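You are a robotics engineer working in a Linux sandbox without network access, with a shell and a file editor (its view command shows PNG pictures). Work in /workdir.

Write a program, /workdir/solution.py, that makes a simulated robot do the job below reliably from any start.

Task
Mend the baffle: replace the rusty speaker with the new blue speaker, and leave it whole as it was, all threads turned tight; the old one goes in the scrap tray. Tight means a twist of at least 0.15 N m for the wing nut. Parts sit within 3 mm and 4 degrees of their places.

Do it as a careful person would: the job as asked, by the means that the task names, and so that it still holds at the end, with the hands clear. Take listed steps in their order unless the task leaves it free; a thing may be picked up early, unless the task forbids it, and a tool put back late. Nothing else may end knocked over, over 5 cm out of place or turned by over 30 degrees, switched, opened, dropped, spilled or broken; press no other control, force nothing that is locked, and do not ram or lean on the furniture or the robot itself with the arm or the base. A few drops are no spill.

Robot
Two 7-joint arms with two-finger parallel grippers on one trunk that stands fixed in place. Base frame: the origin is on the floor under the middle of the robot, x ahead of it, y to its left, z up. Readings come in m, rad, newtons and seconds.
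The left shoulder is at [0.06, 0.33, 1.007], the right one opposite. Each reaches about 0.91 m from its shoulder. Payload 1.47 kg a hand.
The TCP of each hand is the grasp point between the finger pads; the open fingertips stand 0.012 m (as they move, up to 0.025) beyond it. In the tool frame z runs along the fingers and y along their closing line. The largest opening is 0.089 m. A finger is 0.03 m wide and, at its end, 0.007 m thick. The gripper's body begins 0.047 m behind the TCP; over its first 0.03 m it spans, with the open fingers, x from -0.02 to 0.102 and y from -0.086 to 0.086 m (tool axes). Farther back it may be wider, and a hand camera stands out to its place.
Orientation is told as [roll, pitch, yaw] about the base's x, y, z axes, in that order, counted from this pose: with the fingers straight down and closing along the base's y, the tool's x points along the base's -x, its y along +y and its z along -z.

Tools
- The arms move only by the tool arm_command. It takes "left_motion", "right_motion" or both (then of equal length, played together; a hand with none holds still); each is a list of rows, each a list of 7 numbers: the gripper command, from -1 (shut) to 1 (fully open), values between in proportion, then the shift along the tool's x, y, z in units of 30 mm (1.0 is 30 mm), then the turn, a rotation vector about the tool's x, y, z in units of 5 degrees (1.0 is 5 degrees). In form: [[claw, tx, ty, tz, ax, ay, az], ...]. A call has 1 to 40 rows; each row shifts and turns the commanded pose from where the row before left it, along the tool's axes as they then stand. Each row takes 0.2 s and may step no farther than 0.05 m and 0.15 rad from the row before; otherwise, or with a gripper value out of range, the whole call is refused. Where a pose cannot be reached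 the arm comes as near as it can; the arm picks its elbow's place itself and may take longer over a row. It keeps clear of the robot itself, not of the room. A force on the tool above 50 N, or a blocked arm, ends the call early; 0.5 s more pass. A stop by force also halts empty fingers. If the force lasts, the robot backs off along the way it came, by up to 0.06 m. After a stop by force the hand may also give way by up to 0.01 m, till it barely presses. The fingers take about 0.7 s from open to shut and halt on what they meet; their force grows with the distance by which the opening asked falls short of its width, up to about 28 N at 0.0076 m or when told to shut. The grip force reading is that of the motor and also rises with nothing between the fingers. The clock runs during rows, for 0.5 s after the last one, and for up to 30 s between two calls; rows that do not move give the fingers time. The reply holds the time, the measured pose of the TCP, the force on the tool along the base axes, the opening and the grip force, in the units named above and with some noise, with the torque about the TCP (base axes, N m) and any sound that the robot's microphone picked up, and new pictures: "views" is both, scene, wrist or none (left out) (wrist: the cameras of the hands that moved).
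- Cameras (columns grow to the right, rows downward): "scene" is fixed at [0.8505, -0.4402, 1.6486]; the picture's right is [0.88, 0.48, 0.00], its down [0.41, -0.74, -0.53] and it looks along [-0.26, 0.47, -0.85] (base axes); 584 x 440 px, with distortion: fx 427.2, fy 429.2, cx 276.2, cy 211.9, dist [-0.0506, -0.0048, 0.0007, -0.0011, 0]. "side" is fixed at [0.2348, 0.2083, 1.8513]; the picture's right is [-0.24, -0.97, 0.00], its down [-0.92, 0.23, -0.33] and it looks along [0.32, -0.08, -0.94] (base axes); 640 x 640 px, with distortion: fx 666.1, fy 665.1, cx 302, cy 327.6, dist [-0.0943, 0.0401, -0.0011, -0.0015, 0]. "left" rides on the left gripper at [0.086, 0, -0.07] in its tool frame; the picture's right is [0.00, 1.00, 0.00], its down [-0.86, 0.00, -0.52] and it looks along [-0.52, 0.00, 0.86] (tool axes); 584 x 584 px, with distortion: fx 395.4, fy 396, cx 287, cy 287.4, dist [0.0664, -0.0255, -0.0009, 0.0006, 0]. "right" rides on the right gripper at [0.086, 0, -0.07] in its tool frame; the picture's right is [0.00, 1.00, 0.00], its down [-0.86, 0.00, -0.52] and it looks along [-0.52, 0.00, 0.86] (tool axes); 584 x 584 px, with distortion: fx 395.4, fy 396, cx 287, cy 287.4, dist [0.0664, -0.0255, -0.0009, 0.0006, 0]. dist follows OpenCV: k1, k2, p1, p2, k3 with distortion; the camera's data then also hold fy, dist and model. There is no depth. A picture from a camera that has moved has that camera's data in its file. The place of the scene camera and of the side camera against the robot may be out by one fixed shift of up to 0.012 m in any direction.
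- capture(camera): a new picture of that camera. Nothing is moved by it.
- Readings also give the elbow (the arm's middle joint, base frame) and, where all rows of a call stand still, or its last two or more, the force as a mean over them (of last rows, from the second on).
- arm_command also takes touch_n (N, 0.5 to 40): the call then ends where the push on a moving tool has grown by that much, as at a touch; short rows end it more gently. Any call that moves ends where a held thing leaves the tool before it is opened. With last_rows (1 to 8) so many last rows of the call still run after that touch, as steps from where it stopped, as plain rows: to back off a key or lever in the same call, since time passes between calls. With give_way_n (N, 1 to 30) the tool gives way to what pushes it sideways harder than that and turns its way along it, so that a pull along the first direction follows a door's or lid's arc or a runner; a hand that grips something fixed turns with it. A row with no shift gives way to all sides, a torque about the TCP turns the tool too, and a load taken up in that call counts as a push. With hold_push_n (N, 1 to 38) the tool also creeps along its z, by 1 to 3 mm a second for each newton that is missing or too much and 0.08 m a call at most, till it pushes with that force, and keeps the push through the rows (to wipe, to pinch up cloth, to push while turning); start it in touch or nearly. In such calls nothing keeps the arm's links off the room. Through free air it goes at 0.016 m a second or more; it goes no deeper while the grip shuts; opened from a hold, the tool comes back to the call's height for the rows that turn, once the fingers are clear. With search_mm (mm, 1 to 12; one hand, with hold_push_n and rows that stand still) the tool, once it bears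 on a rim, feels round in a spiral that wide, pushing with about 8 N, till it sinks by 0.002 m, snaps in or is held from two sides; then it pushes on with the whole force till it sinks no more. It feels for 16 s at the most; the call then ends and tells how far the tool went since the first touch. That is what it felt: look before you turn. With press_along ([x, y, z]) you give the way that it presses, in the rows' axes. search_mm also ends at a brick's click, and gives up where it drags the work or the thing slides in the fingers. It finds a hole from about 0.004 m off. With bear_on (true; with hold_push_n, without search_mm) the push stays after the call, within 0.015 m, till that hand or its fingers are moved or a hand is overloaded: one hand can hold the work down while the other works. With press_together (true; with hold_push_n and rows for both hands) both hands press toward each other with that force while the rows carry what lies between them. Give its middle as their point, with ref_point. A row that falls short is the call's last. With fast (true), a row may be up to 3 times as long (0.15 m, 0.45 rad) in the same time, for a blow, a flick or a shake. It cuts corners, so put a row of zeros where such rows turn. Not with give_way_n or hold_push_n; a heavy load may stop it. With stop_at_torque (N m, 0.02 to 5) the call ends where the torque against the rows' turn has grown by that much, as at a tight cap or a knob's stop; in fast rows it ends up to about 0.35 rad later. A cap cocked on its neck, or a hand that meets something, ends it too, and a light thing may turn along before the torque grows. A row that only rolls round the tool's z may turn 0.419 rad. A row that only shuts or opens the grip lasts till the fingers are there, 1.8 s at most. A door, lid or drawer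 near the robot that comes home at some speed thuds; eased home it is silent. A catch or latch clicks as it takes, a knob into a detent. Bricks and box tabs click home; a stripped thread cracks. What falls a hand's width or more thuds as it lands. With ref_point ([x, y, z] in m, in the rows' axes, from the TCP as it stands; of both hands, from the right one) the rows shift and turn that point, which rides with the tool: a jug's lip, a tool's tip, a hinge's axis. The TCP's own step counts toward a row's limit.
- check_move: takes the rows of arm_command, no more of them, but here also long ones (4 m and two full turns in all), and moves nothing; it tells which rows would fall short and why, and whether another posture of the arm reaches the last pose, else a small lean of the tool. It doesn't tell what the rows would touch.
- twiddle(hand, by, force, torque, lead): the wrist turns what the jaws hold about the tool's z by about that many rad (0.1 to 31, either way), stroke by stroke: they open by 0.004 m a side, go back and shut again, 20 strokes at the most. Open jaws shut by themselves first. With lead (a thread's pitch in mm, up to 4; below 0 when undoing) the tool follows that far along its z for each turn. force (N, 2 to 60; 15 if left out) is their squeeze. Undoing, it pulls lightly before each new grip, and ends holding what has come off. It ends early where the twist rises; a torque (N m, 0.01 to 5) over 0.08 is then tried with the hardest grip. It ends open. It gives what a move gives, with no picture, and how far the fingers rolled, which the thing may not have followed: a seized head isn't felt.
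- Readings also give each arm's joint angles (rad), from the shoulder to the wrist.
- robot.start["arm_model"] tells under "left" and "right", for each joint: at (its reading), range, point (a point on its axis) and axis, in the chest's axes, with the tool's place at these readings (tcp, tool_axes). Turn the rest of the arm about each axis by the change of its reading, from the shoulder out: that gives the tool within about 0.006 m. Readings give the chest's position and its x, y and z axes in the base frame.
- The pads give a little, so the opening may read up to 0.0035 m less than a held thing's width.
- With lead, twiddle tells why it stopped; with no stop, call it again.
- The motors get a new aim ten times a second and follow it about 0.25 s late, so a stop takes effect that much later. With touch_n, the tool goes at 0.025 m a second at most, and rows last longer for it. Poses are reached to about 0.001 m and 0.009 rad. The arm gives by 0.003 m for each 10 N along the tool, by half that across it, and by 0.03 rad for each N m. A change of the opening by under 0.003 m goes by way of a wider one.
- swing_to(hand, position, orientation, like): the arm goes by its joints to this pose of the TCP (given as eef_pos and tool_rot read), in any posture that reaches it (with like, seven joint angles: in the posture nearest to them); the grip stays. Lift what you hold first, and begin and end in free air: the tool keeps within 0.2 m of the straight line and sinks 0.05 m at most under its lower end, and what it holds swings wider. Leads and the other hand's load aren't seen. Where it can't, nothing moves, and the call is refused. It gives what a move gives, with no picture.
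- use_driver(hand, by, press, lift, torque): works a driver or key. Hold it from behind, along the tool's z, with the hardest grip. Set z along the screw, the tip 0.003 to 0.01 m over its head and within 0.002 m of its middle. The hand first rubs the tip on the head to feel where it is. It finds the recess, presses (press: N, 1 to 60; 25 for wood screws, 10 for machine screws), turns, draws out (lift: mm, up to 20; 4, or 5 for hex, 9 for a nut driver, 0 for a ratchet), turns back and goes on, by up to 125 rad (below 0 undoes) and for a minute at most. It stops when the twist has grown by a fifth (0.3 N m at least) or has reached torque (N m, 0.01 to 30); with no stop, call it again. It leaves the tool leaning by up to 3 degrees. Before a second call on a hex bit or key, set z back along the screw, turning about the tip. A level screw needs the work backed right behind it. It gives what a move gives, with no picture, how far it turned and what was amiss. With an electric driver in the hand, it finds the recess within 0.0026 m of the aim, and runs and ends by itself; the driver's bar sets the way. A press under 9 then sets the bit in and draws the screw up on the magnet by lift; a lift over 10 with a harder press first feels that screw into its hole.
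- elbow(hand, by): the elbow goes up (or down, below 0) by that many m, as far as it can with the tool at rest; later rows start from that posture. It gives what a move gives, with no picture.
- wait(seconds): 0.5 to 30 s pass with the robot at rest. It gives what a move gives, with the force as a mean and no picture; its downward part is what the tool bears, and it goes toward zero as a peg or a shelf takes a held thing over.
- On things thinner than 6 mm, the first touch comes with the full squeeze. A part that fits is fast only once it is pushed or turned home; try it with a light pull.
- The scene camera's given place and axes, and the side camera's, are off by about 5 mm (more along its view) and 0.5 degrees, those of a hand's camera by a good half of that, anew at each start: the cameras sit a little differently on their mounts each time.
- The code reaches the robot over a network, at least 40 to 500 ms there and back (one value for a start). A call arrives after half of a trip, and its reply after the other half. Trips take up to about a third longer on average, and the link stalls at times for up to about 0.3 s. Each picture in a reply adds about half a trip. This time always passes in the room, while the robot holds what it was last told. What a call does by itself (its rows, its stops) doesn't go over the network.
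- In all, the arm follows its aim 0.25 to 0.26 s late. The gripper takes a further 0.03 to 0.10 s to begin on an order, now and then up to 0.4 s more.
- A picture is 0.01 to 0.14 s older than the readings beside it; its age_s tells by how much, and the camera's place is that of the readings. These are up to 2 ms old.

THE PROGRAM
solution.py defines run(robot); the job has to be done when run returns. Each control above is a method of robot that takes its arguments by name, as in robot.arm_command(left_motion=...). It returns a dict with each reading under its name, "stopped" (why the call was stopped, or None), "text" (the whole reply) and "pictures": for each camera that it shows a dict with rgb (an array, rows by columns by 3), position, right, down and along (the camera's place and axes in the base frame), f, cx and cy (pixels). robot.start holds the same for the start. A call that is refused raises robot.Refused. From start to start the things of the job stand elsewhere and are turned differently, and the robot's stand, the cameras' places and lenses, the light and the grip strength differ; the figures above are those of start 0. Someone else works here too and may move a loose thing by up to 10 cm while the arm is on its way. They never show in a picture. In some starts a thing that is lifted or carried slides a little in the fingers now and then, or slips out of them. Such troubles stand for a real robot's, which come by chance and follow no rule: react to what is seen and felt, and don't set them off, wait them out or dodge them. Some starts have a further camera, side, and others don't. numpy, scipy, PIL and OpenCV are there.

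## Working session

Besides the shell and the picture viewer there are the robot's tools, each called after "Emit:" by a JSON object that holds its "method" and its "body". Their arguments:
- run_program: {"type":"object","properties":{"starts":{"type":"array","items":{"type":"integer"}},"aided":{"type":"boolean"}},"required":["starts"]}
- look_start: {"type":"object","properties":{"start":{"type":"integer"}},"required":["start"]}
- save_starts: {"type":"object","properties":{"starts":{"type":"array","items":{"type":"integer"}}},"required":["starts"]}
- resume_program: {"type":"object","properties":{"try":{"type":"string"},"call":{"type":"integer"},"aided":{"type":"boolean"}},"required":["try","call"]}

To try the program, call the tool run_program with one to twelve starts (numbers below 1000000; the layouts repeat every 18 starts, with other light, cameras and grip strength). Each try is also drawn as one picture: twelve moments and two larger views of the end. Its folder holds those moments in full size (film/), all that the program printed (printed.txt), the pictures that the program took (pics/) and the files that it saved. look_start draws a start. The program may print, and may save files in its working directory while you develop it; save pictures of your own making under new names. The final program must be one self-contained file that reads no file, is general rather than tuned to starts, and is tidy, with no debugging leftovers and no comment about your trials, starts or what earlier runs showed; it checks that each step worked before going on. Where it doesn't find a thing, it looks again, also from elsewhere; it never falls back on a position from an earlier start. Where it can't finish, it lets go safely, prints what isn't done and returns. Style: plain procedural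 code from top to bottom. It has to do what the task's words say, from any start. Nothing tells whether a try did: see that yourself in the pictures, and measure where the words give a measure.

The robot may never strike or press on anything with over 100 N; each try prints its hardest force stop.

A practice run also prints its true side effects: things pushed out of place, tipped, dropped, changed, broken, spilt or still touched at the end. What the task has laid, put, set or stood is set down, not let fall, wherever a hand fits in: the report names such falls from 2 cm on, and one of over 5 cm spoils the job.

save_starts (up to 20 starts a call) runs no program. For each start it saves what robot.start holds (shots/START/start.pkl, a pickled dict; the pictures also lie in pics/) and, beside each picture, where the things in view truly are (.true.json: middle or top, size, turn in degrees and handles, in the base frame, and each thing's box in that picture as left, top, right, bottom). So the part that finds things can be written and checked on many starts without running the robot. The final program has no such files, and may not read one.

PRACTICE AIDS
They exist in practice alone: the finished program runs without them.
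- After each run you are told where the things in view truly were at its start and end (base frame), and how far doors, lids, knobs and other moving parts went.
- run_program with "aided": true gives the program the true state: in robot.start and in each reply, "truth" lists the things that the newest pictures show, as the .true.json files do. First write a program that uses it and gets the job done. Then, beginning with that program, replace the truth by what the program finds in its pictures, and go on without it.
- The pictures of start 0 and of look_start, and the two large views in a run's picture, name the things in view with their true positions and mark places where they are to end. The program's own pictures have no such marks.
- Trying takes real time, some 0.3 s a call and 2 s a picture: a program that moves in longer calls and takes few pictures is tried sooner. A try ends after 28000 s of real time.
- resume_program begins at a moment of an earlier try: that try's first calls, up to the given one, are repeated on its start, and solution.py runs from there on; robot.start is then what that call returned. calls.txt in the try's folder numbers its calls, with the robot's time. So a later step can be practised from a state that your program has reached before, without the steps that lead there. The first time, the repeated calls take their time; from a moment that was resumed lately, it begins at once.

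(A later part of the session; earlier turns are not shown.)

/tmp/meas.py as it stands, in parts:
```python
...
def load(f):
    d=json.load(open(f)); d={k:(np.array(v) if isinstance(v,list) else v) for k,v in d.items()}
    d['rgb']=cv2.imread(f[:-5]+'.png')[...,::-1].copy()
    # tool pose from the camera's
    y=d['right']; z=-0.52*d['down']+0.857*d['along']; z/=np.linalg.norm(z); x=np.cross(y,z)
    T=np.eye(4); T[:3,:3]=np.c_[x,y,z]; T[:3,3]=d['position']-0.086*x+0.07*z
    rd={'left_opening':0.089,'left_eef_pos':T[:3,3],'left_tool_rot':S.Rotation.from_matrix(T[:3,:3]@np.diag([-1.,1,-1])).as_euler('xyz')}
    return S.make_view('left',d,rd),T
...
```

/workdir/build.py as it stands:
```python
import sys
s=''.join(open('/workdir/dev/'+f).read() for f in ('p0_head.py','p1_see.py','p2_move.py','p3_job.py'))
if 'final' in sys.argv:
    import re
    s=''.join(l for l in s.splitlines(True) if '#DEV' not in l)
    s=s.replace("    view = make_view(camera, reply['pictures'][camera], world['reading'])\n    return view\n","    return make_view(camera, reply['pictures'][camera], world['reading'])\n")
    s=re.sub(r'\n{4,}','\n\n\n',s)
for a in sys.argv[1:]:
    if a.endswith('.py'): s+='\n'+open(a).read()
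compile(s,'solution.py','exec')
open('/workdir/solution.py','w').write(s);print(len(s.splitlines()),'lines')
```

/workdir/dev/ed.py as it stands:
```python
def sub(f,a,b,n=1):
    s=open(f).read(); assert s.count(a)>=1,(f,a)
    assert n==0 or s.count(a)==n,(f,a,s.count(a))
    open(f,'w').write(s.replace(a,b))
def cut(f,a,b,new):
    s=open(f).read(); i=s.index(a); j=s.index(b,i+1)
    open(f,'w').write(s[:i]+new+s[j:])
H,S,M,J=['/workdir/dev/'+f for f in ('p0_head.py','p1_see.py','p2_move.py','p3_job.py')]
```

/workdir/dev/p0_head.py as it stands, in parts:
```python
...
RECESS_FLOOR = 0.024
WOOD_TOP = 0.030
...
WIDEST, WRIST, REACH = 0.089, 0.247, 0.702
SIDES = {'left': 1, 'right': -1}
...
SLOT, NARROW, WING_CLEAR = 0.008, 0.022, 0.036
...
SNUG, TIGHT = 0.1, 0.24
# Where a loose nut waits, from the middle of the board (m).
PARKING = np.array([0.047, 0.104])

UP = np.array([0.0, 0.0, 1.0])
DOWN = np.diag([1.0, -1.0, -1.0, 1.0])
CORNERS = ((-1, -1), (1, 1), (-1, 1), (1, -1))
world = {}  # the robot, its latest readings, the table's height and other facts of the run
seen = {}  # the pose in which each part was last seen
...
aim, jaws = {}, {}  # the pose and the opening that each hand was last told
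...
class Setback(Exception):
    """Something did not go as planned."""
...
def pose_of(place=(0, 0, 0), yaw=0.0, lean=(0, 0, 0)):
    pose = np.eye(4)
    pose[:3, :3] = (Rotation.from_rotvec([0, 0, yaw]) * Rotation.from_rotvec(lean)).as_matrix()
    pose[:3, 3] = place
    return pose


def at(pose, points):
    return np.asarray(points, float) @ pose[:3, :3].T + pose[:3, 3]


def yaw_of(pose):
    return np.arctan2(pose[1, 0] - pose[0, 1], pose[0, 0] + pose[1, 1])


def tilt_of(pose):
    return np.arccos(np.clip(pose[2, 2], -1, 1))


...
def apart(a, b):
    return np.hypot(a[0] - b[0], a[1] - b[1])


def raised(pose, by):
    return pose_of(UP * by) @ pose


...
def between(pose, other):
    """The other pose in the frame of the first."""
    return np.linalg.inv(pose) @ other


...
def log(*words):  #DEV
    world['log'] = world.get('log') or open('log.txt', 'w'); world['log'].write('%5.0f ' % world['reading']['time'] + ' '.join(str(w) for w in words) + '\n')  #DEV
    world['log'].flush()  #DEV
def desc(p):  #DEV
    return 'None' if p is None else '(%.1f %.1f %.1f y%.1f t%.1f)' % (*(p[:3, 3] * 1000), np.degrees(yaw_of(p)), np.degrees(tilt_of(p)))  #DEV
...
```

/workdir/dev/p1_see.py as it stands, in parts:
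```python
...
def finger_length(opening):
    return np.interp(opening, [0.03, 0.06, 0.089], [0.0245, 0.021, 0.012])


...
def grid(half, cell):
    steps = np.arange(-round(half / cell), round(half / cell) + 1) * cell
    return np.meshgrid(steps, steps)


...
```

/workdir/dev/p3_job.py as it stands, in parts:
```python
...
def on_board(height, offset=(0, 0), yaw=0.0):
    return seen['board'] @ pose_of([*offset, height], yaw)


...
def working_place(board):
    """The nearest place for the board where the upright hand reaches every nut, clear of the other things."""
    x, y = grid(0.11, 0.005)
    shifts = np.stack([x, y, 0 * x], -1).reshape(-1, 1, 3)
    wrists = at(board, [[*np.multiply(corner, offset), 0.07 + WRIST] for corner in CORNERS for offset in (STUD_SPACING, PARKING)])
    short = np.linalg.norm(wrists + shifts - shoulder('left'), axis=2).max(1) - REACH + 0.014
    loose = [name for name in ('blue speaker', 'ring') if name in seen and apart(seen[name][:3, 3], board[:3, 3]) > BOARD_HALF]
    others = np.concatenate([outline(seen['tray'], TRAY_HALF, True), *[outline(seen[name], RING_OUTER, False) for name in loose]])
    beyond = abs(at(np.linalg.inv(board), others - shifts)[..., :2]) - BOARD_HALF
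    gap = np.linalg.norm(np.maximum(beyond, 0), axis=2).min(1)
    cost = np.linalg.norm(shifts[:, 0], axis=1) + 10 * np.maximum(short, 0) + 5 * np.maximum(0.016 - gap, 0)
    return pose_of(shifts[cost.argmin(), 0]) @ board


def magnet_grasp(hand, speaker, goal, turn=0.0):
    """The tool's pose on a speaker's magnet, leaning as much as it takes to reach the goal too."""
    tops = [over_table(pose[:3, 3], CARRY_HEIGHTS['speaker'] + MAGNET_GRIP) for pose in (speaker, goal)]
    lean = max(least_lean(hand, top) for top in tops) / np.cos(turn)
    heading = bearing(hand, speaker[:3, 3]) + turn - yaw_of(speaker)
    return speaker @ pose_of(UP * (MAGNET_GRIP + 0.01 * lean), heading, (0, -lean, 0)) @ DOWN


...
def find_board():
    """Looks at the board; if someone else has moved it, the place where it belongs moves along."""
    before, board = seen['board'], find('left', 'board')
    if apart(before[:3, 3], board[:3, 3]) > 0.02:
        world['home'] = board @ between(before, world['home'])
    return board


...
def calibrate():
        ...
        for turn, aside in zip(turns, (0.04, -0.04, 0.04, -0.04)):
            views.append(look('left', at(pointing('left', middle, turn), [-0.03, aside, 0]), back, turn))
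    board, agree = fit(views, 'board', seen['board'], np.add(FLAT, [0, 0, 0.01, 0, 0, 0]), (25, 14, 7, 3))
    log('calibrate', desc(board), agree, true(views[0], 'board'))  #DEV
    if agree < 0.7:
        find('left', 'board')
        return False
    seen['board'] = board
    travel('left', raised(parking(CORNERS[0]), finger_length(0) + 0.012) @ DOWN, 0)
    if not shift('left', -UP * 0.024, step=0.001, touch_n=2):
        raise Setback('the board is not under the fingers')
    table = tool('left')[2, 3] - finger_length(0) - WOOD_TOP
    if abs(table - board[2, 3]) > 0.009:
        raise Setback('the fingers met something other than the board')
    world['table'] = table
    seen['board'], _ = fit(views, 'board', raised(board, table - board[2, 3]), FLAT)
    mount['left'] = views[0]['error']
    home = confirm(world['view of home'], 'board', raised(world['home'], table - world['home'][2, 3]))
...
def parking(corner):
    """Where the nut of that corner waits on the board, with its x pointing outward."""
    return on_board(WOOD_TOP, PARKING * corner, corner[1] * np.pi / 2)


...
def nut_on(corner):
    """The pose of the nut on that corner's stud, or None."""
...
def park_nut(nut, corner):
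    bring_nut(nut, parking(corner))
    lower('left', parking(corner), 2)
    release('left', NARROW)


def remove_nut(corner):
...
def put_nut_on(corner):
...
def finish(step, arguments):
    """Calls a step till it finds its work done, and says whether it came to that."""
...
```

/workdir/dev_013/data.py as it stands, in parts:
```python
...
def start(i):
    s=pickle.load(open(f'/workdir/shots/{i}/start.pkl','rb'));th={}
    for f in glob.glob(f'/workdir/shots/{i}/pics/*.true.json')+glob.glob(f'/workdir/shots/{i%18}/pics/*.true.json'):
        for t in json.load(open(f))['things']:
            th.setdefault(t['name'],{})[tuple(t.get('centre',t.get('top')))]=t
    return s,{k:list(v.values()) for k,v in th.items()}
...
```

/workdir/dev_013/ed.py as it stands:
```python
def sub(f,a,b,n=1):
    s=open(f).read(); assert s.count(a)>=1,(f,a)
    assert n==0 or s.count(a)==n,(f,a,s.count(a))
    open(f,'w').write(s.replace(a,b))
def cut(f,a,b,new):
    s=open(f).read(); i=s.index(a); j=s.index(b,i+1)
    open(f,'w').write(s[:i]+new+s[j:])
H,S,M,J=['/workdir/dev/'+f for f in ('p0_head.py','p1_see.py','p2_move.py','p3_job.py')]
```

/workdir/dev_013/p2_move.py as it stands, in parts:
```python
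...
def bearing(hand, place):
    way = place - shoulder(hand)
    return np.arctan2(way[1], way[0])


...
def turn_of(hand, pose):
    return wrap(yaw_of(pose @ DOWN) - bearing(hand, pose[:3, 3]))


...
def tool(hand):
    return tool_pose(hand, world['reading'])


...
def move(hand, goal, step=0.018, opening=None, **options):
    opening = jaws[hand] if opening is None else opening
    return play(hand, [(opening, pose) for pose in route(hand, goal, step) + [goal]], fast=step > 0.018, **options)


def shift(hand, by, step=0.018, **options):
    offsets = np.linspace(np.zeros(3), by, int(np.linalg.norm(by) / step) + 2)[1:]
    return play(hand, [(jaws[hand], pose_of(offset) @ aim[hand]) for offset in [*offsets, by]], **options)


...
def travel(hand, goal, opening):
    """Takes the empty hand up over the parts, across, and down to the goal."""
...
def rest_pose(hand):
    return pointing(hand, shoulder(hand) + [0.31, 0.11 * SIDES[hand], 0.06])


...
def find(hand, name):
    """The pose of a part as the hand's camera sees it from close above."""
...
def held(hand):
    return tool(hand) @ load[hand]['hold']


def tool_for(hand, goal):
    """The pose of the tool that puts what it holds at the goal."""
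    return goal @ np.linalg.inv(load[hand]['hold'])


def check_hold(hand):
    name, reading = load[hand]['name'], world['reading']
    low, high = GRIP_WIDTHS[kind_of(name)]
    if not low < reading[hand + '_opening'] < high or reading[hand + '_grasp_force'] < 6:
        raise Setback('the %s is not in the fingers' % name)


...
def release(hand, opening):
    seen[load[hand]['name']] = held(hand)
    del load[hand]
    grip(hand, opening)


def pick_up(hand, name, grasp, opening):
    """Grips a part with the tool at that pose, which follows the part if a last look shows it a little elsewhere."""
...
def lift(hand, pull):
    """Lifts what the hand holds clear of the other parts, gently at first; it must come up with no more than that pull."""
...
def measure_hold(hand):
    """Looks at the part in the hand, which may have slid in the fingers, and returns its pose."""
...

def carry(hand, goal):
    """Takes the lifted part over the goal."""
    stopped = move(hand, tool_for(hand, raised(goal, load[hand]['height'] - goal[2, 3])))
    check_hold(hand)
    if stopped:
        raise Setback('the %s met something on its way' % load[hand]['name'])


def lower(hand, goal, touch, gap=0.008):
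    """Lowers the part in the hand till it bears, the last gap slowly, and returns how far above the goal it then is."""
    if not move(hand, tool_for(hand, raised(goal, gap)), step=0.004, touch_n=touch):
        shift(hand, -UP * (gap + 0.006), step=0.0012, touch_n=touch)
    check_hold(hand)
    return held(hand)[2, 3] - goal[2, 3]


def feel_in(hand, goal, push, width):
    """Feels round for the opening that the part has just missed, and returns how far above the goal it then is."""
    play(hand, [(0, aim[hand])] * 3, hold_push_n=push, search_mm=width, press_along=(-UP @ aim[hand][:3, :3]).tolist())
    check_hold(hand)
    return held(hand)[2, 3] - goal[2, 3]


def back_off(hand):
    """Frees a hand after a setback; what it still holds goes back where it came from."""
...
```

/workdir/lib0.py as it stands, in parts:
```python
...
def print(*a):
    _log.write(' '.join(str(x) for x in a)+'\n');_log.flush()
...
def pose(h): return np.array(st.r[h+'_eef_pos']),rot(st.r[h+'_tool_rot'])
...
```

View /tmp/m.png

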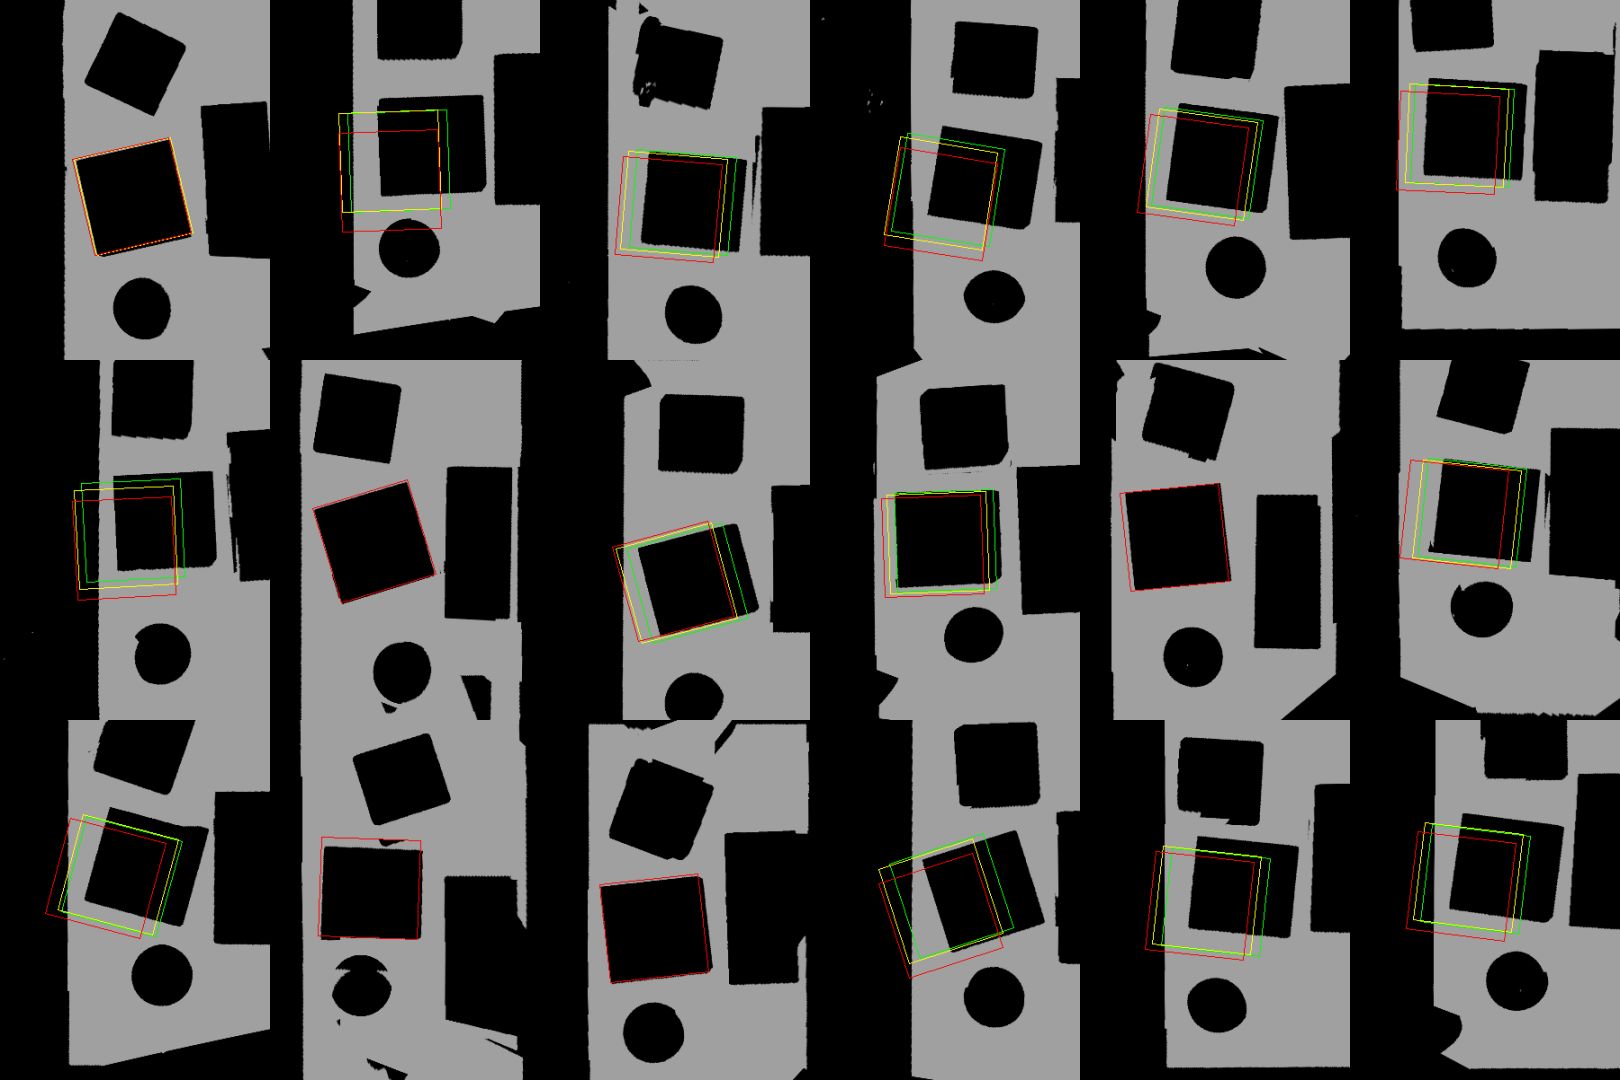

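```bash
cd /workdir; cp -r dev dev_016; cat > /tmp/e.py <<'EOF'
exec(open('/workdir/dev/ed.py').read())
sub(H,"""# Where a loose nut waits, from the middle of the board (m).
PARKING = np.array([0.047, 0.104])
""","""# From the middle of the board (m): where a loose nut waits, and how far the free lane between the nuts runs sideways.
PARKING = np.array([0.104, 0.047])
LANE = 0.13
""")
cut(M,"def carry(hand, goal):","def lower(",'''def carry(hand, goal):
    """Takes the lifted part over the goal; to the middle of the board and from there, it keeps to the free lane."""
    inner, outer = sorted((between(seen['board'], pose) for pose in (held(hand), goal)), key=lambda pose: abs(pose[1, 3]))
    stages = [goal]
    if np.hypot(*inner[:2, 3]) < 0.05 and abs(outer[1, 3]) > LANE:
        inner[:2, 3] = 0, np.copysign(LANE, outer[1, 3])
        stages.insert(0, seen['board'] @ inner)
    for stage in stages:
        stopped = move(hand, tool_for(hand, raised(stage, load[hand]['height'] - stage[2, 3])))
        check_hold(hand)
        if stopped:
            raise Setback('the %s met something on its way' % load[hand]['name'])


''')
sub(J,"    x, y = grid(0.11, 0.005)\n    shifts","    x, y = grid(0.12, 0.005)\n    shifts")
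sub(J,"    travel('left', raised(parking(CORNERS[0]), finger_length(0) + 0.012) @ DOWN, 0)\n","    travel('left', on_board(WOOD_TOP + finger_length(0) + 0.012, -PARKING[::-1], -np.pi / 2) @ DOWN, 0)\n")
sub(J,'''    """Where the nut of that corner waits on the board, with its x pointing outward."""''','''    """Where the nut of that corner waits, on the near or far strip of the board, with its x pointing to its side."""''')
sub(J,"""    lower('left', parking(corner), 2)
    release('left', NARROW)
""","""    lower('left', parking(corner), 2)
    release('left', NARROW)
    shift('left', UP * 0.025)
""")
EOF
python /tmp/e.py
cat > dev/x_lane.py <<'EOF'
plain_play = play

def play(hand, waypoints, **options):
    drop = world.get('drop')
    if drop and hand in load and load[hand]['name'] == drop['name'] and waypoints[0][0] == 0:
        for k, (o, p) in enumerate(waypoints):
            part = p @ load[hand]['hold']
            r = apart(part[:3, 3], seen['board'][:3, 3])
            if part[2, 3] > load[hand]['height'] - 0.004 and (r > drop['r']) == drop['out']:
                wide = world['reading'][hand + '_opening'] + 0.012
                world['drop'] = None
                k = max(k - 2, 0)
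                rows = waypoints[:k] + [(wide, q) for _, q in waypoints[k:k + 3]]
                plain_play(hand, rows + rows[-1:], **options)
                log('DROPPED', drop['name'], desc(between(seen['board'], part)))
                plain_play(hand, [(0, aim[hand])])
                return 'dropped'
    return plain_play(hand, waypoints, **options)

def nut_report(tag):
    board = find_board()
    reply = world['robot'].capture(camera='left')
    nuts = [(at(np.linalg.inv(board), t['centre']), t['tilt']) for t in reply['truth'] if t['name'] == 'wing nut']
    off = [(min(apart(p, PARKING * c) for c in CORNERS), t, p) for p, t in nuts]
    print('NUTS', tag, len(nuts), [(round(d * 1000), t, (p * 1000).round().tolist()) for d, t, p in off if d > 0.005 or t > 10])

def shove(name, goal_of, hand='left'):
    speaker = find(hand, name)
    goal = goal_of()
    if apart(speaker[:3, 3], goal[:3, 3]) < 0.004 and tilt_of(speaker) < 0.03:
        return True
    pick_up(hand, name, magnet_grasp(hand, speaker, goal), WIDEST)
    lift(hand, 14)
    yaw = yaw_of(measure_hold(hand)) - turn_of(hand, aim[hand]) + bearing(hand, goal[:3, 3]) - bearing(hand, speaker[:3, 3])
    goal = pose_of(goal[:3, 3], yaw)
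    carry(hand, goal)
    measure_hold(hand)
    if lower(hand, goal, 3.5) > 0.003:
        feel_in(hand, goal, 6, 4)
    release(hand, WIDEST)
    return True

def once(step, *arguments):
    try:
        step(*arguments)
    except Setback as s:
        for hand in SIDES:
            back_off(hand)

def run(robot):
    world.update(robot=robot, reading=robot.start, table=0.74)
    world['fixed cameras'] = [name for name in robot.start['pictures'] if name not in SIDES]
    world['bad places'] = []
    rng = np.random.default_rng(int(robot.start['pictures']['scene']['rgb'].sum()))
    for hand in SIDES:
        aim[hand], jaws[hand] = tool(hand), WIDEST
    for step in (survey, board_in_reach, calibrate):
        finish(step, ())
    for corner in CORNERS:
        print('RESULT nut', corner, finish(remove_nut, (corner,)))
    nut_report('parked')
    r = rng.uniform(0.01, 0.2)
    world['drop'] = {'name': 'ring', 'r': r, 'out': True}
    print('RESULT ring', finish(remove_ring, ()))
    nut_report('ring out %.3f' % r)
    for k in range(3):
        r = rng.uniform(0.01, 0.2)
        world['drop'] = {'name': 'rusty speaker', 'r': r, 'out': True}
        once(scrap_old_speaker)
        world['drop'] = None
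        ok = finish(shove, ('rusty speaker', lambda: on_board(RECESS_FLOOR))) if k < 2 else finish(scrap_old_speaker, ())
        nut_report('rusty %.3f %s' % (r, ok))
    home = find('left', 'blue speaker').copy()
    for k in range(3):
        r = rng.uniform(0.01, 0.2)
        world['drop'] = {'name': 'blue speaker', 'r': r, 'out': False}
        once(fit_new_speaker)
        world['drop'] = None
        ok = finish(shove, ('blue speaker', lambda: home)) if k < 2 else finish(fit_new_speaker, ())
        nut_report('blue %.3f %s' % (r, ok))
    r = rng.uniform(0.01, 0.2)
    world['drop'] = {'name': 'ring', 'r': r, 'out': False}
    print('RESULT ring back', finish(fit_ring, ()))
    nut_report('ring in %.3f' % r)
    for corner in CORNERS:
        print('RESULT put on', corner, finish(lambda: nut_on(corner) is not None or put_nut_on(corner), ()))
    for hand in SIDES:
        back_off(hand)
        move(hand, rest_pose(hand), 0.04, WIDEST)
EOF
python build.py dev/x_lane.py
```

```text
1427 lines
```

Emit:
{"method": "run_program", "body": {"starts": [54,55,57,59,60,61,63,66,67,69,70,71], "aided": true}}

```text
start 54: the program ran to its end; ended at 1368 s after 777 calls; force stops 0; side effects: none; picture: runs/017_start54/film.png
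truly, at the start (base frame, m): baffle board middle [0.621, 0.197, 0.764], turned -103.0 degrees; blue speaker middle [0.645, 0.507, 0.78], turned -34.0 degrees; clamp ring middle [0.621, 0.197, 0.783], turned -103.0 degrees; wing nut middle [0.674, 0.114, 0.782], turned -103.0 degrees; wing nut middle [0.704, 0.249, 0.782], turned -103.0 degrees; wing nut middle [0.569, 0.28, 0.782], turned -103.0 degrees; wing nut middle [0.538, 0.145, 0.782], turned -103.0 degrees; rusty speaker middle [0.621, 0.197, 0.804], turned -103.0 degrees; scrap top [0.625, -0.173, 0.744], turned -64.0 degrees; scrap tray middle [0.625, -0.173, 0.755], turned -64.0 degrees
truly, at the end (base frame, m): baffle board middle [0.619, 0.21, 0.764], turned -104.0 degrees; blue speaker middle [0.62, 0.21, 0.805], turned -103.0 degrees; clamp ring middle [0.62, 0.21, 0.783], turned -104.0 degrees; wing nut middle [0.67, 0.126, 0.787], turned 74.0 degrees; wing nut middle [0.704, 0.26, 0.787], turned -101.0 degrees; wing nut middle [0.569, 0.294, 0.787], turned -98.0 degrees; wing nut middle [0.535, 0.16, 0.787], turned 81.0 degrees; rusty speaker middle [0.625, -0.173, 0.784], turned -109.0 degrees; scrap top [0.625, -0.173, 0.744], turned -64.0 degrees
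RESULT nut (-1, -1) True
RESULT nut (1, 1) True
RESULT nut (-1, 1) True
RESULT nut (1, -1) True
NUTS parked 4 []
Setback: the ring is not in the fingers
RESULT ring True
NUTS ring out 0.075 4 []
NUTS rusty 0.060 True 4 []
NUTS rusty 0.184 True 4 []
NUTS rusty 0.118 True 4 []
NUTS blue 0.095 True 4 []
NUTS blue 0.074 True 4 []
NUTS blue 0.146 True 4 []
Setback: the ring is not in the fingers
RESULT ring back True
NUTS ring in 0.051 4 []
RESULT put on (-1, -1) True
RESULT put on (1, 1) True
RESULT put on (-1, 1) True
RESULT put on (1, -1) True

start 55: the program ran to its end; ended at 1541 s after 785 calls; force stops 0; side effects: none; picture: runs/017_start55/film.png
truly, at the start (base frame, m): baffle board middle [0.694, 0.059, 0.764], turned -92.0 degrees; blue speaker middle [0.637, 0.339, 0.78], turned -88.0 degrees; clamp ring middle [0.694, 0.059, 0.783], turned -92.0 degrees; wing nut middle [0.761, -0.013, 0.782], turned -92.0 degrees; wing nut middle [0.766, 0.125, 0.782], turned -92.0 degrees; wing nut middle [0.628, 0.131, 0.782], turned -92.0 degrees; wing nut middle [0.622, -0.008, 0.782], turned -92.0 degrees; rusty speaker middle [0.694, 0.059, 0.804], turned -92.0 degrees; scrap top [0.659, -0.285, 0.744], turned -91.0 degrees; scrap tray middle [0.659, -0.285, 0.755], turned -91.0 degrees
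truly, at the end (base frame, m): baffle board middle [0.58, 0.096, 0.764], turned -89.0 degrees; blue speaker middle [0.581, 0.095, 0.805], turned -90.0 degrees; clamp ring middle [0.58, 0.096, 0.783], turned -90.0 degrees; wing nut middle [0.65, 0.027, 0.787], turned 93.0 degrees; wing nut middle [0.649, 0.166, 0.787], turned 90.0 degrees; wing nut middle [0.51, 0.165, 0.787], turned 94.0 degrees; wing nut middle [0.477, 0.047, 0.777], turned 89.0 degrees; rusty speaker middle [0.66, -0.284, 0.784], turned -104.0 degrees; scrap top [0.659, -0.285, 0.744], turned -91.0 degrees
RESULT nut (-1, -1) True
RESULT nut (1, 1) True
RESULT nut (-1, 1) True
RESULT nut (1, -1) True
NUTS parked 4 []
Setback: the ring is not in the fingers
RESULT ring True
NUTS ring out 0.149 4 []
NUTS rusty 0.072 True 4 []
NUTS rusty 0.050 True 4 []
Setback: the rusty speaker is no longer where it was
NUTS rusty 0.159 True 4 []
NUTS blue 0.057 True 4 []
NUTS blue 0.099 True 4 []
NUTS blue 0.029 True 4 []
Setback: the ring is not in the fingers
RESULT ring back True
NUTS ring in 0.174 4 []
RESULT put on (-1, -1) True
RESULT put on (1, 1) True
RESULT put on (-1, 1) True
RESULT put on (1, -1) True

start 57: the program ran to its end; ended at 1381 s after 793 calls; force stops 0; side effects: none; picture: runs/017_start57/film.png
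truly, at the start (base frame, m): baffle board middle [0.724, 0.149, 0.764], turned -81.0 degrees; blue speaker middle [0.756, 0.475, 0.78], turned 87.0 degrees; clamp ring middle [0.724, 0.149, 0.783], turned -81.0 degrees; wing nut middle [0.803, 0.092, 0.782], turned -81.0 degrees; wing nut middle [0.781, 0.229, 0.782], turned -81.0 degrees; wing nut middle [0.644, 0.206, 0.782], turned -81.0 degrees; wing nut middle [0.666, 0.069, 0.782], turned -81.0 degrees; rusty speaker middle [0.724, 0.149, 0.804], turned -81.0 degrees; scrap top [0.754, -0.172, 0.744], turned -86.0 degrees; scrap tray middle [0.754, -0.172, 0.755], turned -86.0 degrees
truly, at the end (base frame, m): baffle board middle [0.609, 0.175, 0.764], turned -79.0 degrees; blue speaker middle [0.61, 0.176, 0.805], turned -79.0 degrees; clamp ring middle [0.609, 0.175, 0.783], turned -79.0 degrees; wing nut middle [0.691, 0.121, 0.787], turned 104.0 degrees; wing nut middle [0.664, 0.257, 0.787], turned 104.0 degrees; wing nut middle [0.528, 0.23, 0.787], turned 105.0 degrees; wing nut middle [0.555, 0.094, 0.787], turned 107.0 degrees; rusty speaker middle [0.755, -0.171, 0.784], turned -99.0 degrees; scrap top [0.754, -0.172, 0.744], turned -86.0 degrees
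RESULT nut (-1, -1) True
RESULT nut (1, 1) True
RESULT nut (-1, 1) True
RESULT nut (1, -1) True
NUTS parked 4 []
Setback: the ring is not in the fingers
RESULT ring True
NUTS ring out 0.184 4 []
Setback: the rusty speaker is not in the fingers
NUTS rusty 0.141 True 4 []
NUTS rusty 0.042 True 4 []
NUTS rusty 0.035 True 4 []
NUTS blue 0.024 True 4 []
NUTS blue 0.164 True 4 []
NUTS blue 0.121 True 4 []
Setback: the ring is not in the fingers
RESULT ring back True
NUTS ring in 0.099 4 []
RESULT put on (-1, -1) True
RESULT put on (1, 1) True
RESULT put on (-1, 1) True
RESULT put on (1, -1) True

start 59: the program ran to its end; ended at 1614 s after 805 calls; force stops 0; side effects: none; picture: runs/017_start59/film.png
truly, at the start (base frame, m): baffle board middle [0.587, 0.008, 0.764], turned -87.0 degrees; blue speaker middle [0.563, 0.366, 0.78], turned 26.0 degrees; clamp ring middle [0.587, 0.008, 0.783], turned -87.0 degrees; wing nut middle [0.66, -0.057, 0.782], turned -87.0 degrees; wing nut middle [0.652, 0.081, 0.782], turned -87.0 degrees; wing nut middle [0.514, 0.073, 0.782], turned -87.0 degrees; wing nut middle [0.522, -0.065, 0.782], turned -87.0 degrees; rusty speaker middle [0.587, 0.008, 0.804], turned -87.0 degrees; scrap top [0.523, -0.324, 0.744], turned -94.0 degrees; scrap tray middle [0.523, -0.324, 0.755], turned -94.0 degrees
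truly, at the end (base frame, m): baffle board middle [0.551, 0.03, 0.764], turned -87.0 degrees; blue speaker middle [0.551, 0.029, 0.805], turned -87.0 degrees; clamp ring middle [0.551, 0.03, 0.783], turned -87.0 degrees; wing nut middle [0.624, -0.036, 0.787], turned 92.0 degrees; wing nut middle [0.617, 0.102, 0.787], turned 95.0 degrees; wing nut middle [0.478, 0.095, 0.787], turned 99.0 degrees; wing nut middle [0.485, -0.043, 0.787], turned 97.0 degrees; rusty speaker middle [0.524, -0.324, 0.784], turned -106.0 degrees; scrap top [0.523, -0.324, 0.744], turned -94.0 degrees; scrap tray middle [0.523, -0.324, 0.755], turned -94.0 degrees
RESULT nut (-1, -1) True
RESULT nut (1, 1) True
RESULT nut (-1, 1) True
RESULT nut (1, -1) True
NUTS parked 4 []
Setback: the ring is not in the fingers
RESULT ring True
NUTS ring out 0.045 4 []
NUTS rusty 0.076 True 4 []
NUTS rusty 0.119 True 4 []
NUTS rusty 0.054 True 4 []
NUTS blue 0.192 True 4 []
NUTS blue 0.183 True 4 []
NUTS blue 0.091 True 4 []
Setback: the ring is not in the fingers
RESULT ring back True
NUTS ring in 0.084 4 []
RESULT put on (-1, -1) True
RESULT put on (1, 1) True
RESULT put on (-1, 1) True
RESULT put on (1, -1) True

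start 60: the program ran to its end; ended at 1537 s after 804 calls; force stops 0; side effects: none; picture: runs/017_start60/film.png
truly, at the start (base frame, m): baffle board middle [0.706, 0.104, 0.764], turned -93.0 degrees; blue speaker middle [0.704, 0.474, 0.78], turned -157.0 degrees; clamp ring middle [0.706, 0.104, 0.783], turned -93.0 degrees; wing nut middle [0.772, 0.031, 0.782], turned -93.0 degrees; wing nut middle [0.779, 0.17, 0.782], turned -93.0 degrees; wing nut middle [0.64, 0.177, 0.782], turned -93.0 degrees; wing nut middle [0.633, 0.038, 0.782], turned -93.0 degrees; rusty speaker middle [0.706, 0.104, 0.804], turned -93.0 degrees; scrap top [0.671, -0.234, 0.744], turned -88.0 degrees
truly, at the end (base frame, m): baffle board middle [0.597, 0.139, 0.764], turned -94.0 degrees; blue speaker middle [0.597, 0.139, 0.804], turned -94.0 degrees; clamp ring middle [0.598, 0.14, 0.783], turned -94.0 degrees; wing nut middle [0.662, 0.066, 0.787], turned 91.0 degrees; wing nut middle [0.671, 0.204, 0.787], turned 90.0 degrees; wing nut middle [0.532, 0.213, 0.787], turned 86.0 degrees; wing nut middle [0.524, 0.075, 0.787], turned 89.0 degrees; rusty speaker middle [0.673, -0.233, 0.784], turned -129.0 degrees; scrap top [0.671, -0.234, 0.744], turned -88.0 degrees
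RESULT nut (-1, -1) True
RESULT nut (1, 1) True
RESULT nut (-1, 1) True
RESULT nut (1, -1) True
NUTS parked 4 []
Setback: the ring is not in the fingers
RESULT ring True
NUTS ring out 0.036 4 []
Setback: the rusty speaker has shifted in the fingers
NUTS rusty 0.091 True 4 []
NUTS rusty 0.043 True 4 []
NUTS rusty 0.051 True 4 []
NUTS blue 0.012 True 4 []
NUTS blue 0.142 True 4 []
NUTS blue 0.137 True 4 []
Setback: the ring is not in the fingers
RESULT ring back True
NUTS ring in 0.143 4 []
RESULT put on (-1, -1) True
RESULT put on (1, 1) True
RESULT put on (-1, 1) True
RESULT put on (1, -1) True

start 61: the program ran to its end; ended at 1377 s after 755 calls; force stops 0; side effects: none; picture: runs/017_start61/film.png
truly, at the start (base frame, m): baffle board middle [0.54, 0.155, 0.764], turned -107.0 degrees; blue speaker middle [0.617, 0.512, 0.78], turned 148.0 degrees; clamp ring middle [0.54, 0.155, 0.783], turned -107.0 degrees; wing nut middle [0.586, 0.068, 0.782], turned -107.0 degrees; wing nut middle [0.626, 0.201, 0.782], turned -107.0 degrees; wing nut middle [0.494, 0.241, 0.782], turned -107.0 degrees; wing nut middle [0.453, 0.109, 0.782], turned -107.0 degrees; rusty speaker middle [0.54, 0.155, 0.804], turned -107.0 degrees; scrap top [0.491, -0.189, 0.744], turned -81.0 degrees; scrap tray middle [0.491, -0.189, 0.755], turned -81.0 degrees
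truly, at the end (base frame, m): baffle board middle [0.538, 0.155, 0.764], turned -107.0 degrees; blue speaker middle [0.539, 0.155, 0.805], turned -107.0 degrees; clamp ring middle [0.539, 0.155, 0.783], turned -107.0 degrees; wing nut middle [0.584, 0.068, 0.787], turned 76.0 degrees; wing nut middle [0.625, 0.201, 0.787], turned -109.0 degrees; wing nut middle [0.492, 0.241, 0.787], turned -105.0 degrees; wing nut middle [0.452, 0.108, 0.787], turned 74.0 degrees; rusty speaker middle [0.492, -0.189, 0.784], turned -131.0 degrees; scrap top [0.491, -0.189, 0.744], turned -81.0 degrees; scrap tray middle [0.491, -0.189, 0.755], turned -81.0 degrees
RESULT nut (-1, -1) True
RESULT nut (1, 1) True
RESULT nut (-1, 1) True
RESULT nut (1, -1) True
NUTS parked 4 []
Setback: the ring is not in the fingers
RESULT ring True
NUTS ring out 0.163 4 []
NUTS rusty 0.098 True 4 []
NUTS rusty 0.093 True 4 []
NUTS rusty 0.088 True 4 []
NUTS blue 0.117 True 4 []
NUTS blue 0.133 True 4 []
NUTS blue 0.013 True 4 []
Setback: the ring is not in the fingers
RESULT ring back True
NUTS ring in 0.162 4 []
RESULT put on (-1, -1) True
RESULT put on (1, 1) True
RESULT put on (-1, 1) True
RESULT put on (1, -1) True

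start 63: the program ran to its end; ended at 1485 s after 791 calls; force stops 0; side effects: none; picture: runs/017_start63/film.png
truly, at the start (base frame, m): baffle board middle [0.626, 0.155, 0.764], turned -92.0 degrees; blue speaker middle [0.701, 0.422, 0.78], turned 168.0 degrees; clamp ring middle [0.626, 0.155, 0.783], turned -92.0 degrees; wing nut middle [0.693, 0.083, 0.782], turned -92.0 degrees; wing nut middle [0.697, 0.222, 0.782], turned -92.0 degrees; wing nut middle [0.558, 0.226, 0.782], turned -92.0 degrees; wing nut middle [0.554, 0.087, 0.782], turned -92.0 degrees; rusty speaker middle [0.626, 0.155, 0.804], turned -92.0 degrees; scrap top [0.671, -0.145, 0.744], turned -93.0 degrees; scrap tray middle [0.671, -0.145, 0.755], turned -93.0 degrees
truly, at the end (base frame, m): baffle board middle [0.601, 0.162, 0.764], turned -92.0 degrees; blue speaker middle [0.602, 0.161, 0.805], turned -92.0 degrees; clamp ring middle [0.601, 0.162, 0.783], turned -92.0 degrees; wing nut middle [0.668, 0.09, 0.787], turned 90.0 degrees; wing nut middle [0.673, 0.229, 0.787], turned 88.0 degrees; wing nut middle [0.534, 0.233, 0.787], turned 88.0 degrees; wing nut middle [0.529, 0.095, 0.787], turned 89.0 degrees; rusty speaker middle [0.671, -0.146, 0.784], turned -118.0 degrees; scrap top [0.671, -0.145, 0.744], turned -93.0 degrees
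RESULT nut (-1, -1) True
RESULT nut (1, 1) True
RESULT nut (-1, 1) True
RESULT nut (1, -1) True
NUTS parked 4 []
Setback: the ring is not in the fingers
RESULT ring True
NUTS ring out 0.157 4 []
NUTS rusty 0.047 True 4 []
NUTS rusty 0.096 True 4 []
NUTS rusty 0.082 True 4 []
NUTS blue 0.063 True 4 []
NUTS blue 0.190 True 4 []
NUTS blue 0.170 True 4 []
Setback: the ring is not in the fingers
RESULT ring back True
NUTS ring in 0.068 4 []
RESULT put on (-1, -1) True
RESULT put on (1, 1) True
RESULT put on (-1, 1) True
RESULT put on (1, -1) True

start 66: the program ran to its end; ended at 1754 s after 904 calls; force stops 0; side effects: none; picture: runs/017_start66/film.png
truly, at the start (base frame, m): baffle board middle [0.643, 0.056, 0.764], turned -75.0 degrees; blue speaker middle [0.69, 0.359, 0.78], turned -169.0 degrees; clamp ring middle [0.643, 0.056, 0.783], turned -75.0 degrees; wing nut middle [0.728, 0.007, 0.782], turned -75.0 degrees; wing nut middle [0.692, 0.141, 0.782], turned -75.0 degrees; wing nut middle [0.558, 0.105, 0.782], turned -75.0 degrees; wing nut middle [0.594, -0.029, 0.782], turned -75.0 degrees; rusty speaker middle [0.643, 0.056, 0.804], turned -75.0 degrees; scrap top [0.636, -0.276, 0.744], turned -71.0 degrees; scrap tray middle [0.636, -0.276, 0.755], turned -71.0 degrees
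truly, at the end (base frame, m): baffle board middle [0.579, 0.085, 0.764], turned -73.0 degrees; blue speaker middle [0.58, 0.084, 0.805], turned -73.0 degrees; clamp ring middle [0.578, 0.085, 0.783], turned -73.0 degrees; wing nut middle [0.666, 0.04, 0.787], turned 110.0 degrees; wing nut middle [0.624, 0.172, 0.787], turned 109.0 degrees; wing nut middle [0.492, 0.131, 0.787], turned 110.0 degrees; wing nut middle [0.533, -0.001, 0.787], turned 108.0 degrees; rusty speaker middle [0.637, -0.275, 0.784], turned -78.0 degrees; scrap top [0.636, -0.276, 0.744], turned -71.0 degrees; scrap tray middle [0.636, -0.276, 0.755], turned -71.0 degrees
RESULT nut (-1, -1) True
RESULT nut (1, 1) True
RESULT nut (-1, 1) True
RESULT nut (1, -1) True
NUTS parked 4 []
Setback: the ring is not in the fingers
RESULT ring True
NUTS ring out 0.010 4 []
Setback: the rusty speaker is not in the fingers
Setback: the rusty speaker is not in the fingers
Setback: the rusty speaker is not in the fingers
Setback: the rusty speaker is not in the fingers
Setback: the rusty speaker is not in the fingers
Setback: the rusty speaker is not in the fingers
Setback: the rusty speaker is not in the fingers
NUTS rusty 0.120 False 4 []
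Setback: the rusty speaker is not in the fingers
Setback: the rusty speaker is not in the fingers
Setback: the rusty speaker is not in the fingers
Setback: the rusty speaker is not in the fingers
Setback: the rusty speaker is not in the fingers
Setback: the rusty speaker is not in the fingers
Setback: the rusty speaker is not in the fingers
NUTS rusty 0.128 False 4 []
NUTS rusty 0.053 True 4 []
NUTS blue 0.035 True 4 []
NUTS blue 0.180 True 4 []
NUTS blue 0.108 True 4 []
Setback: the ring is not in the fingers
RESULT ring back True
NUTS ring in 0.054 4 []
RESULT put on (-1, -1) True
RESULT put on (1, 1) True
RESULT put on (-1, 1) True
RESULT put on (1, -1) True

start 67: the program ran to its end; ended at 1282 s after 765 calls; force stops 0; side effects: none; picture: runs/017_start67/film.png
truly, at the start (base frame, m): baffle board middle [0.526, 0.119, 0.764], turned -88.0 degrees; blue speaker middle [0.498, 0.387, 0.78], turned -24.0 degrees; clamp ring middle [0.526, 0.119, 0.783], turned -88.0 degrees; wing nut middle [0.597, 0.052, 0.782], turned -88.0 degrees; wing nut middle [0.593, 0.19, 0.782], turned -88.0 degrees; wing nut middle [0.455, 0.186, 0.782], turned -88.0 degrees; wing nut middle [0.459, 0.048, 0.782], turned -88.0 degrees; rusty speaker middle [0.526, 0.119, 0.804], turned -88.0 degrees; scrap top [0.606, -0.193, 0.744], turned -108.0 degrees; scrap tray middle [0.606, -0.193, 0.755], turned -108.0 degrees
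truly, at the end (base frame, m): baffle board middle [0.525, 0.118, 0.764], turned -88.0 degrees; blue speaker middle [0.524, 0.118, 0.805], turned -89.0 degrees; clamp ring middle [0.525, 0.119, 0.783], turned -88.0 degrees; wing nut middle [0.596, 0.051, 0.787], turned 93.0 degrees; wing nut middle [0.591, 0.19, 0.787], turned 92.0 degrees; wing nut middle [0.453, 0.185, 0.787], turned 92.0 degrees; wing nut middle [0.458, 0.047, 0.787], turned 94.0 degrees; rusty speaker middle [0.607, -0.192, 0.784], turned -95.0 degrees; scrap top [0.606, -0.193, 0.744], turned -108.0 degrees
RESULT nut (-1, -1) True
RESULT nut (1, 1) True
RESULT nut (-1, 1) True
RESULT nut (1, -1) True
NUTS parked 4 []
Setback: the ring is not in the fingers
RESULT ring True
NUTS ring out 0.171 4 []
NUTS rusty 0.059 True 4 []
NUTS rusty 0.046 True 4 []
Setback: the rusty speaker is no longer where it was
NUTS rusty 0.166 True 4 []
NUTS blue 0.151 True 4 []
NUTS blue 0.032 True 4 []
NUTS blue 0.158 True 4 []
Setback: the ring is not in the fingers
RESULT ring back True
NUTS ring in 0.079 4 []
RESULT put on (-1, -1) True
RESULT put on (1, 1) True
RESULT put on (-1, 1) True
RESULT put on (1, -1) True

start 69: the program ran to its end; ended at 1558 s after 792 calls; force stops 0; side effects: none; picture: runs/017_start69/film.png
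truly, at the start (base frame, m): baffle board middle [0.723, 0.125, 0.764], turned -108.0 degrees; blue speaker middle [0.76, 0.414, 0.78], turned -173.0 degrees; clamp ring middle [0.723, 0.125, 0.783], turned -108.0 degrees; wing nut middle [0.769, 0.038, 0.782], turned -108.0 degrees; wing nut middle [0.81, 0.17, 0.782], turned -108.0 degrees; wing nut middle [0.678, 0.212, 0.782], turned -108.0 degrees; wing nut middle [0.636, 0.08, 0.782], turned -108.0 degrees; rusty speaker middle [0.723, 0.125, 0.804], turned -108.0 degrees; scrap top [0.762, -0.222, 0.744], turned -93.0 degrees; scrap tray middle [0.762, -0.222, 0.755], turned -93.0 degrees
truly, at the end (base frame, m): baffle board middle [0.615, 0.158, 0.764], turned -108.0 degrees; blue speaker middle [0.615, 0.157, 0.805], turned -108.0 degrees; clamp ring middle [0.615, 0.159, 0.783], turned -108.0 degrees; wing nut middle [0.659, 0.071, 0.787], turned 73.0 degrees; wing nut middle [0.702, 0.203, 0.787], turned -105.0 degrees; wing nut middle [0.57, 0.246, 0.787], turned -110.0 degrees; wing nut middle [0.527, 0.114, 0.787], turned 70.0 degrees; rusty speaker middle [0.762, -0.223, 0.784], turned -129.0 degrees; scrap top [0.762, -0.222, 0.744], turned -93.0 degrees
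RESULT nut (-1, -1) True
RESULT nut (1, 1) True
RESULT nut (-1, 1) True
RESULT nut (1, -1) True
NUTS parked 4 []
Setback: the ring is not in the fingers
RESULT ring True
NUTS ring out 0.068 4 []
NUTS rusty 0.191 True 4 []
NUTS rusty 0.107 True 4 []
NUTS rusty 0.047 True 4 []
Setback: the blue speaker is no longer where it was
Setback: the blue speaker is no longer where it was
NUTS blue 0.086 True 4 []
NUTS blue 0.186 True 4 []
NUTS blue 0.121 True 4 []
Setback: the ring is not in the fingers
RESULT ring back True
NUTS ring in 0.127 4 []
RESULT put on (-1, -1) True
RESULT put on (1, 1) True
RESULT put on (-1, 1) True
RESULT put on (1, -1) True

start 70: the program ran to its end; ended at 1481 s after 822 calls; force stops 0; side effects: none; picture: runs/017_start70/film.png
truly, at the start (base frame, m): baffle board middle [0.693, 0.122, 0.764], turned -84.0 degrees; blue speaker middle [0.623, 0.446, 0.78], turned 7.0 degrees; clamp ring middle [0.693, 0.122, 0.783], turned -84.0 degrees; wing nut middle [0.769, 0.06, 0.782], turned -84.0 degrees; wing nut middle [0.755, 0.198, 0.782], turned -84.0 degrees; wing nut middle [0.617, 0.184, 0.782], turned -84.0 degrees; wing nut middle [0.631, 0.046, 0.782], turned -84.0 degrees; rusty speaker middle [0.693, 0.122, 0.804], turned -84.0 degrees; scrap top [0.632, -0.179, 0.744], turned -87.0 degrees; scrap tray middle [0.632, -0.179, 0.755], turned -87.0 degrees
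truly, at the end (base frame, m): baffle board middle [0.605, 0.152, 0.764], turned -83.0 degrees; blue speaker middle [0.605, 0.152, 0.805], turned -83.0 degrees; clamp ring middle [0.605, 0.152, 0.783], turned -83.0 degrees; wing nut middle [0.682, 0.092, 0.787], turned 98.0 degrees; wing nut middle [0.664, 0.23, 0.787], turned 96.0 degrees; wing nut middle [0.527, 0.212, 0.787], turned 99.0 degrees; wing nut middle [0.545, 0.074, 0.787], turned 100.0 degrees; rusty speaker middle [0.632, -0.179, 0.784], turned -95.0 degrees; scrap top [0.632, -0.179, 0.744], turned -87.0 degrees
RESULT nut (-1, -1) True
RESULT nut (1, 1) True
RESULT nut (-1, 1) True
RESULT nut (1, -1) True
NUTS parked 4 []
Setback: the ring is not in the fingers
RESULT ring True
NUTS ring out 0.078 4 []
NUTS rusty 0.109 True 4 []
NUTS rusty 0.033 True 4 []
NUTS rusty 0.126 True 4 []
Setback: the blue speaker is no longer where it was
Setback: the blue speaker is no longer where it was
Setback: the blue speaker is no longer where it was
Setback: the blue speaker is no longer where it was
Setback: the blue speaker is no longer where it was
Setback: the blue speaker is no longer where it was
Setback: the blue speaker is no longer where it was
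NUTS blue 0.065 False 4 []
Setback: the blue speaker is no longer where it was
Setback: the blue speaker is no longer where it was
Setback: the blue speaker is no longer where it was
Setback: the blue speaker is no longer where it was
NUTS blue 0.076 True 4 []
NUTS blue 0.049 True 4 []
Setback: the ring is not in the fingers
RESULT ring back True
NUTS ring in 0.161 4 []
RESULT put on (-1, -1) True
RESULT put on (1, 1) True
RESULT put on (-1, 1) True
Setback: a wing nut does not go on its stud
RESULT put on (1, -1) True

start 71: the program ran to its end; ended at 2003 s after 1001 calls; force stops 0; side effects: none; picture: runs/017_start71/film.png
truly, at the start (base frame, m): baffle board middle [0.669, 0.058, 0.764], turned -83.0 degrees; blue speaker middle [0.704, 0.372, 0.78], turned 84.0 degrees; clamp ring middle [0.669, 0.058, 0.783], turned -83.0 degrees; wing nut middle [0.747, -0.001, 0.782], turned -83.0 degrees; wing nut middle [0.729, 0.136, 0.782], turned -83.0 degrees; wing nut middle [0.592, 0.118, 0.782], turned -83.0 degrees; wing nut middle [0.61, -0.019, 0.782], turned -83.0 degrees; rusty speaker middle [0.669, 0.058, 0.804], turned -83.0 degrees; scrap top [0.721, -0.297, 0.744], turned -91.0 degrees; scrap tray middle [0.721, -0.297, 0.755], turned -91.0 degrees
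truly, at the end (base frame, m): baffle board middle [0.57, 0.081, 0.764], turned -85.0 degrees; blue speaker middle [0.559, 0.261, 0.803], turned -76.0 degrees; clamp ring middle [0.57, 0.082, 0.781], turned -85.0 degrees; wing nut middle [0.645, 0.017, 0.787], turned 95.0 degrees; wing nut middle [0.634, 0.155, 0.787], turned 98.0 degrees; wing nut middle [0.496, 0.144, 0.787], turned 98.0 degrees; wing nut middle [0.507, 0.006, 0.787], turned 98.0 degrees; rusty speaker middle [0.723, -0.296, 0.784], turned -95.0 degrees; scrap top [0.721, -0.297, 0.744], turned -91.0 degrees
RESULT nut (-1, -1) True
RESULT nut (1, 1) True
RESULT nut (-1, 1) True
RESULT nut (1, -1) True
NUTS parked 4 []
Setback: the ring is not in the fingers
RESULT ring True
NUTS ring out 0.131 4 []
Setback: the rusty speaker is no longer where it was
Setback: the rusty speaker is no longer where it was
Setback: the rusty speaker is no longer where it was
Setback: the rusty speaker is no longer where it was
Setback: the rusty speaker is no longer where it was
Setback: the rusty speaker is no longer where it was
Setback: the rusty speaker is no longer where it was
NUTS rusty 0.169 False 4 []
Setback: the rusty speaker is not in the fingers
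NUTS rusty 0.165 True 4 []
NUTS rusty 0.076 True 4 []
NUTS blue 0.177 True 4 []
Setback: the blue speaker is no longer where it was
Setback: the blue speaker is no longer where it was
Setback: the blue speaker is no longer where it was
Setback: the blue speaker is no longer where it was
Setback: the blue speaker is no longer where it was
Setback: the blue speaker is no longer where it was
Setback: the blue speaker is no longer where it was
NUTS blue 0.128 False 4 []
Setback: the blue speaker is no longer where it was
Setback: the blue speaker is no longer where it was
Setback: the blue speaker is no longer where it was
Setback: the blue speaker is no longer where it was
Setback: the blue speaker is no longer where it was
Setback: the blue speaker is no longer where it was
Setback: the blue speaker is no longer where it was
NUTS blue 0.110 False 4 []
Setback: the ring is not in the fingers
Setback: something is in the way of the left hand
RESULT ring back False
NUTS ring in 0.112 4 []
RESULT put on (-1, -1) True
RESULT put on (1, 1) True
RESULT put on (-1, 1) True
RESULT put on (1, -1) True
```

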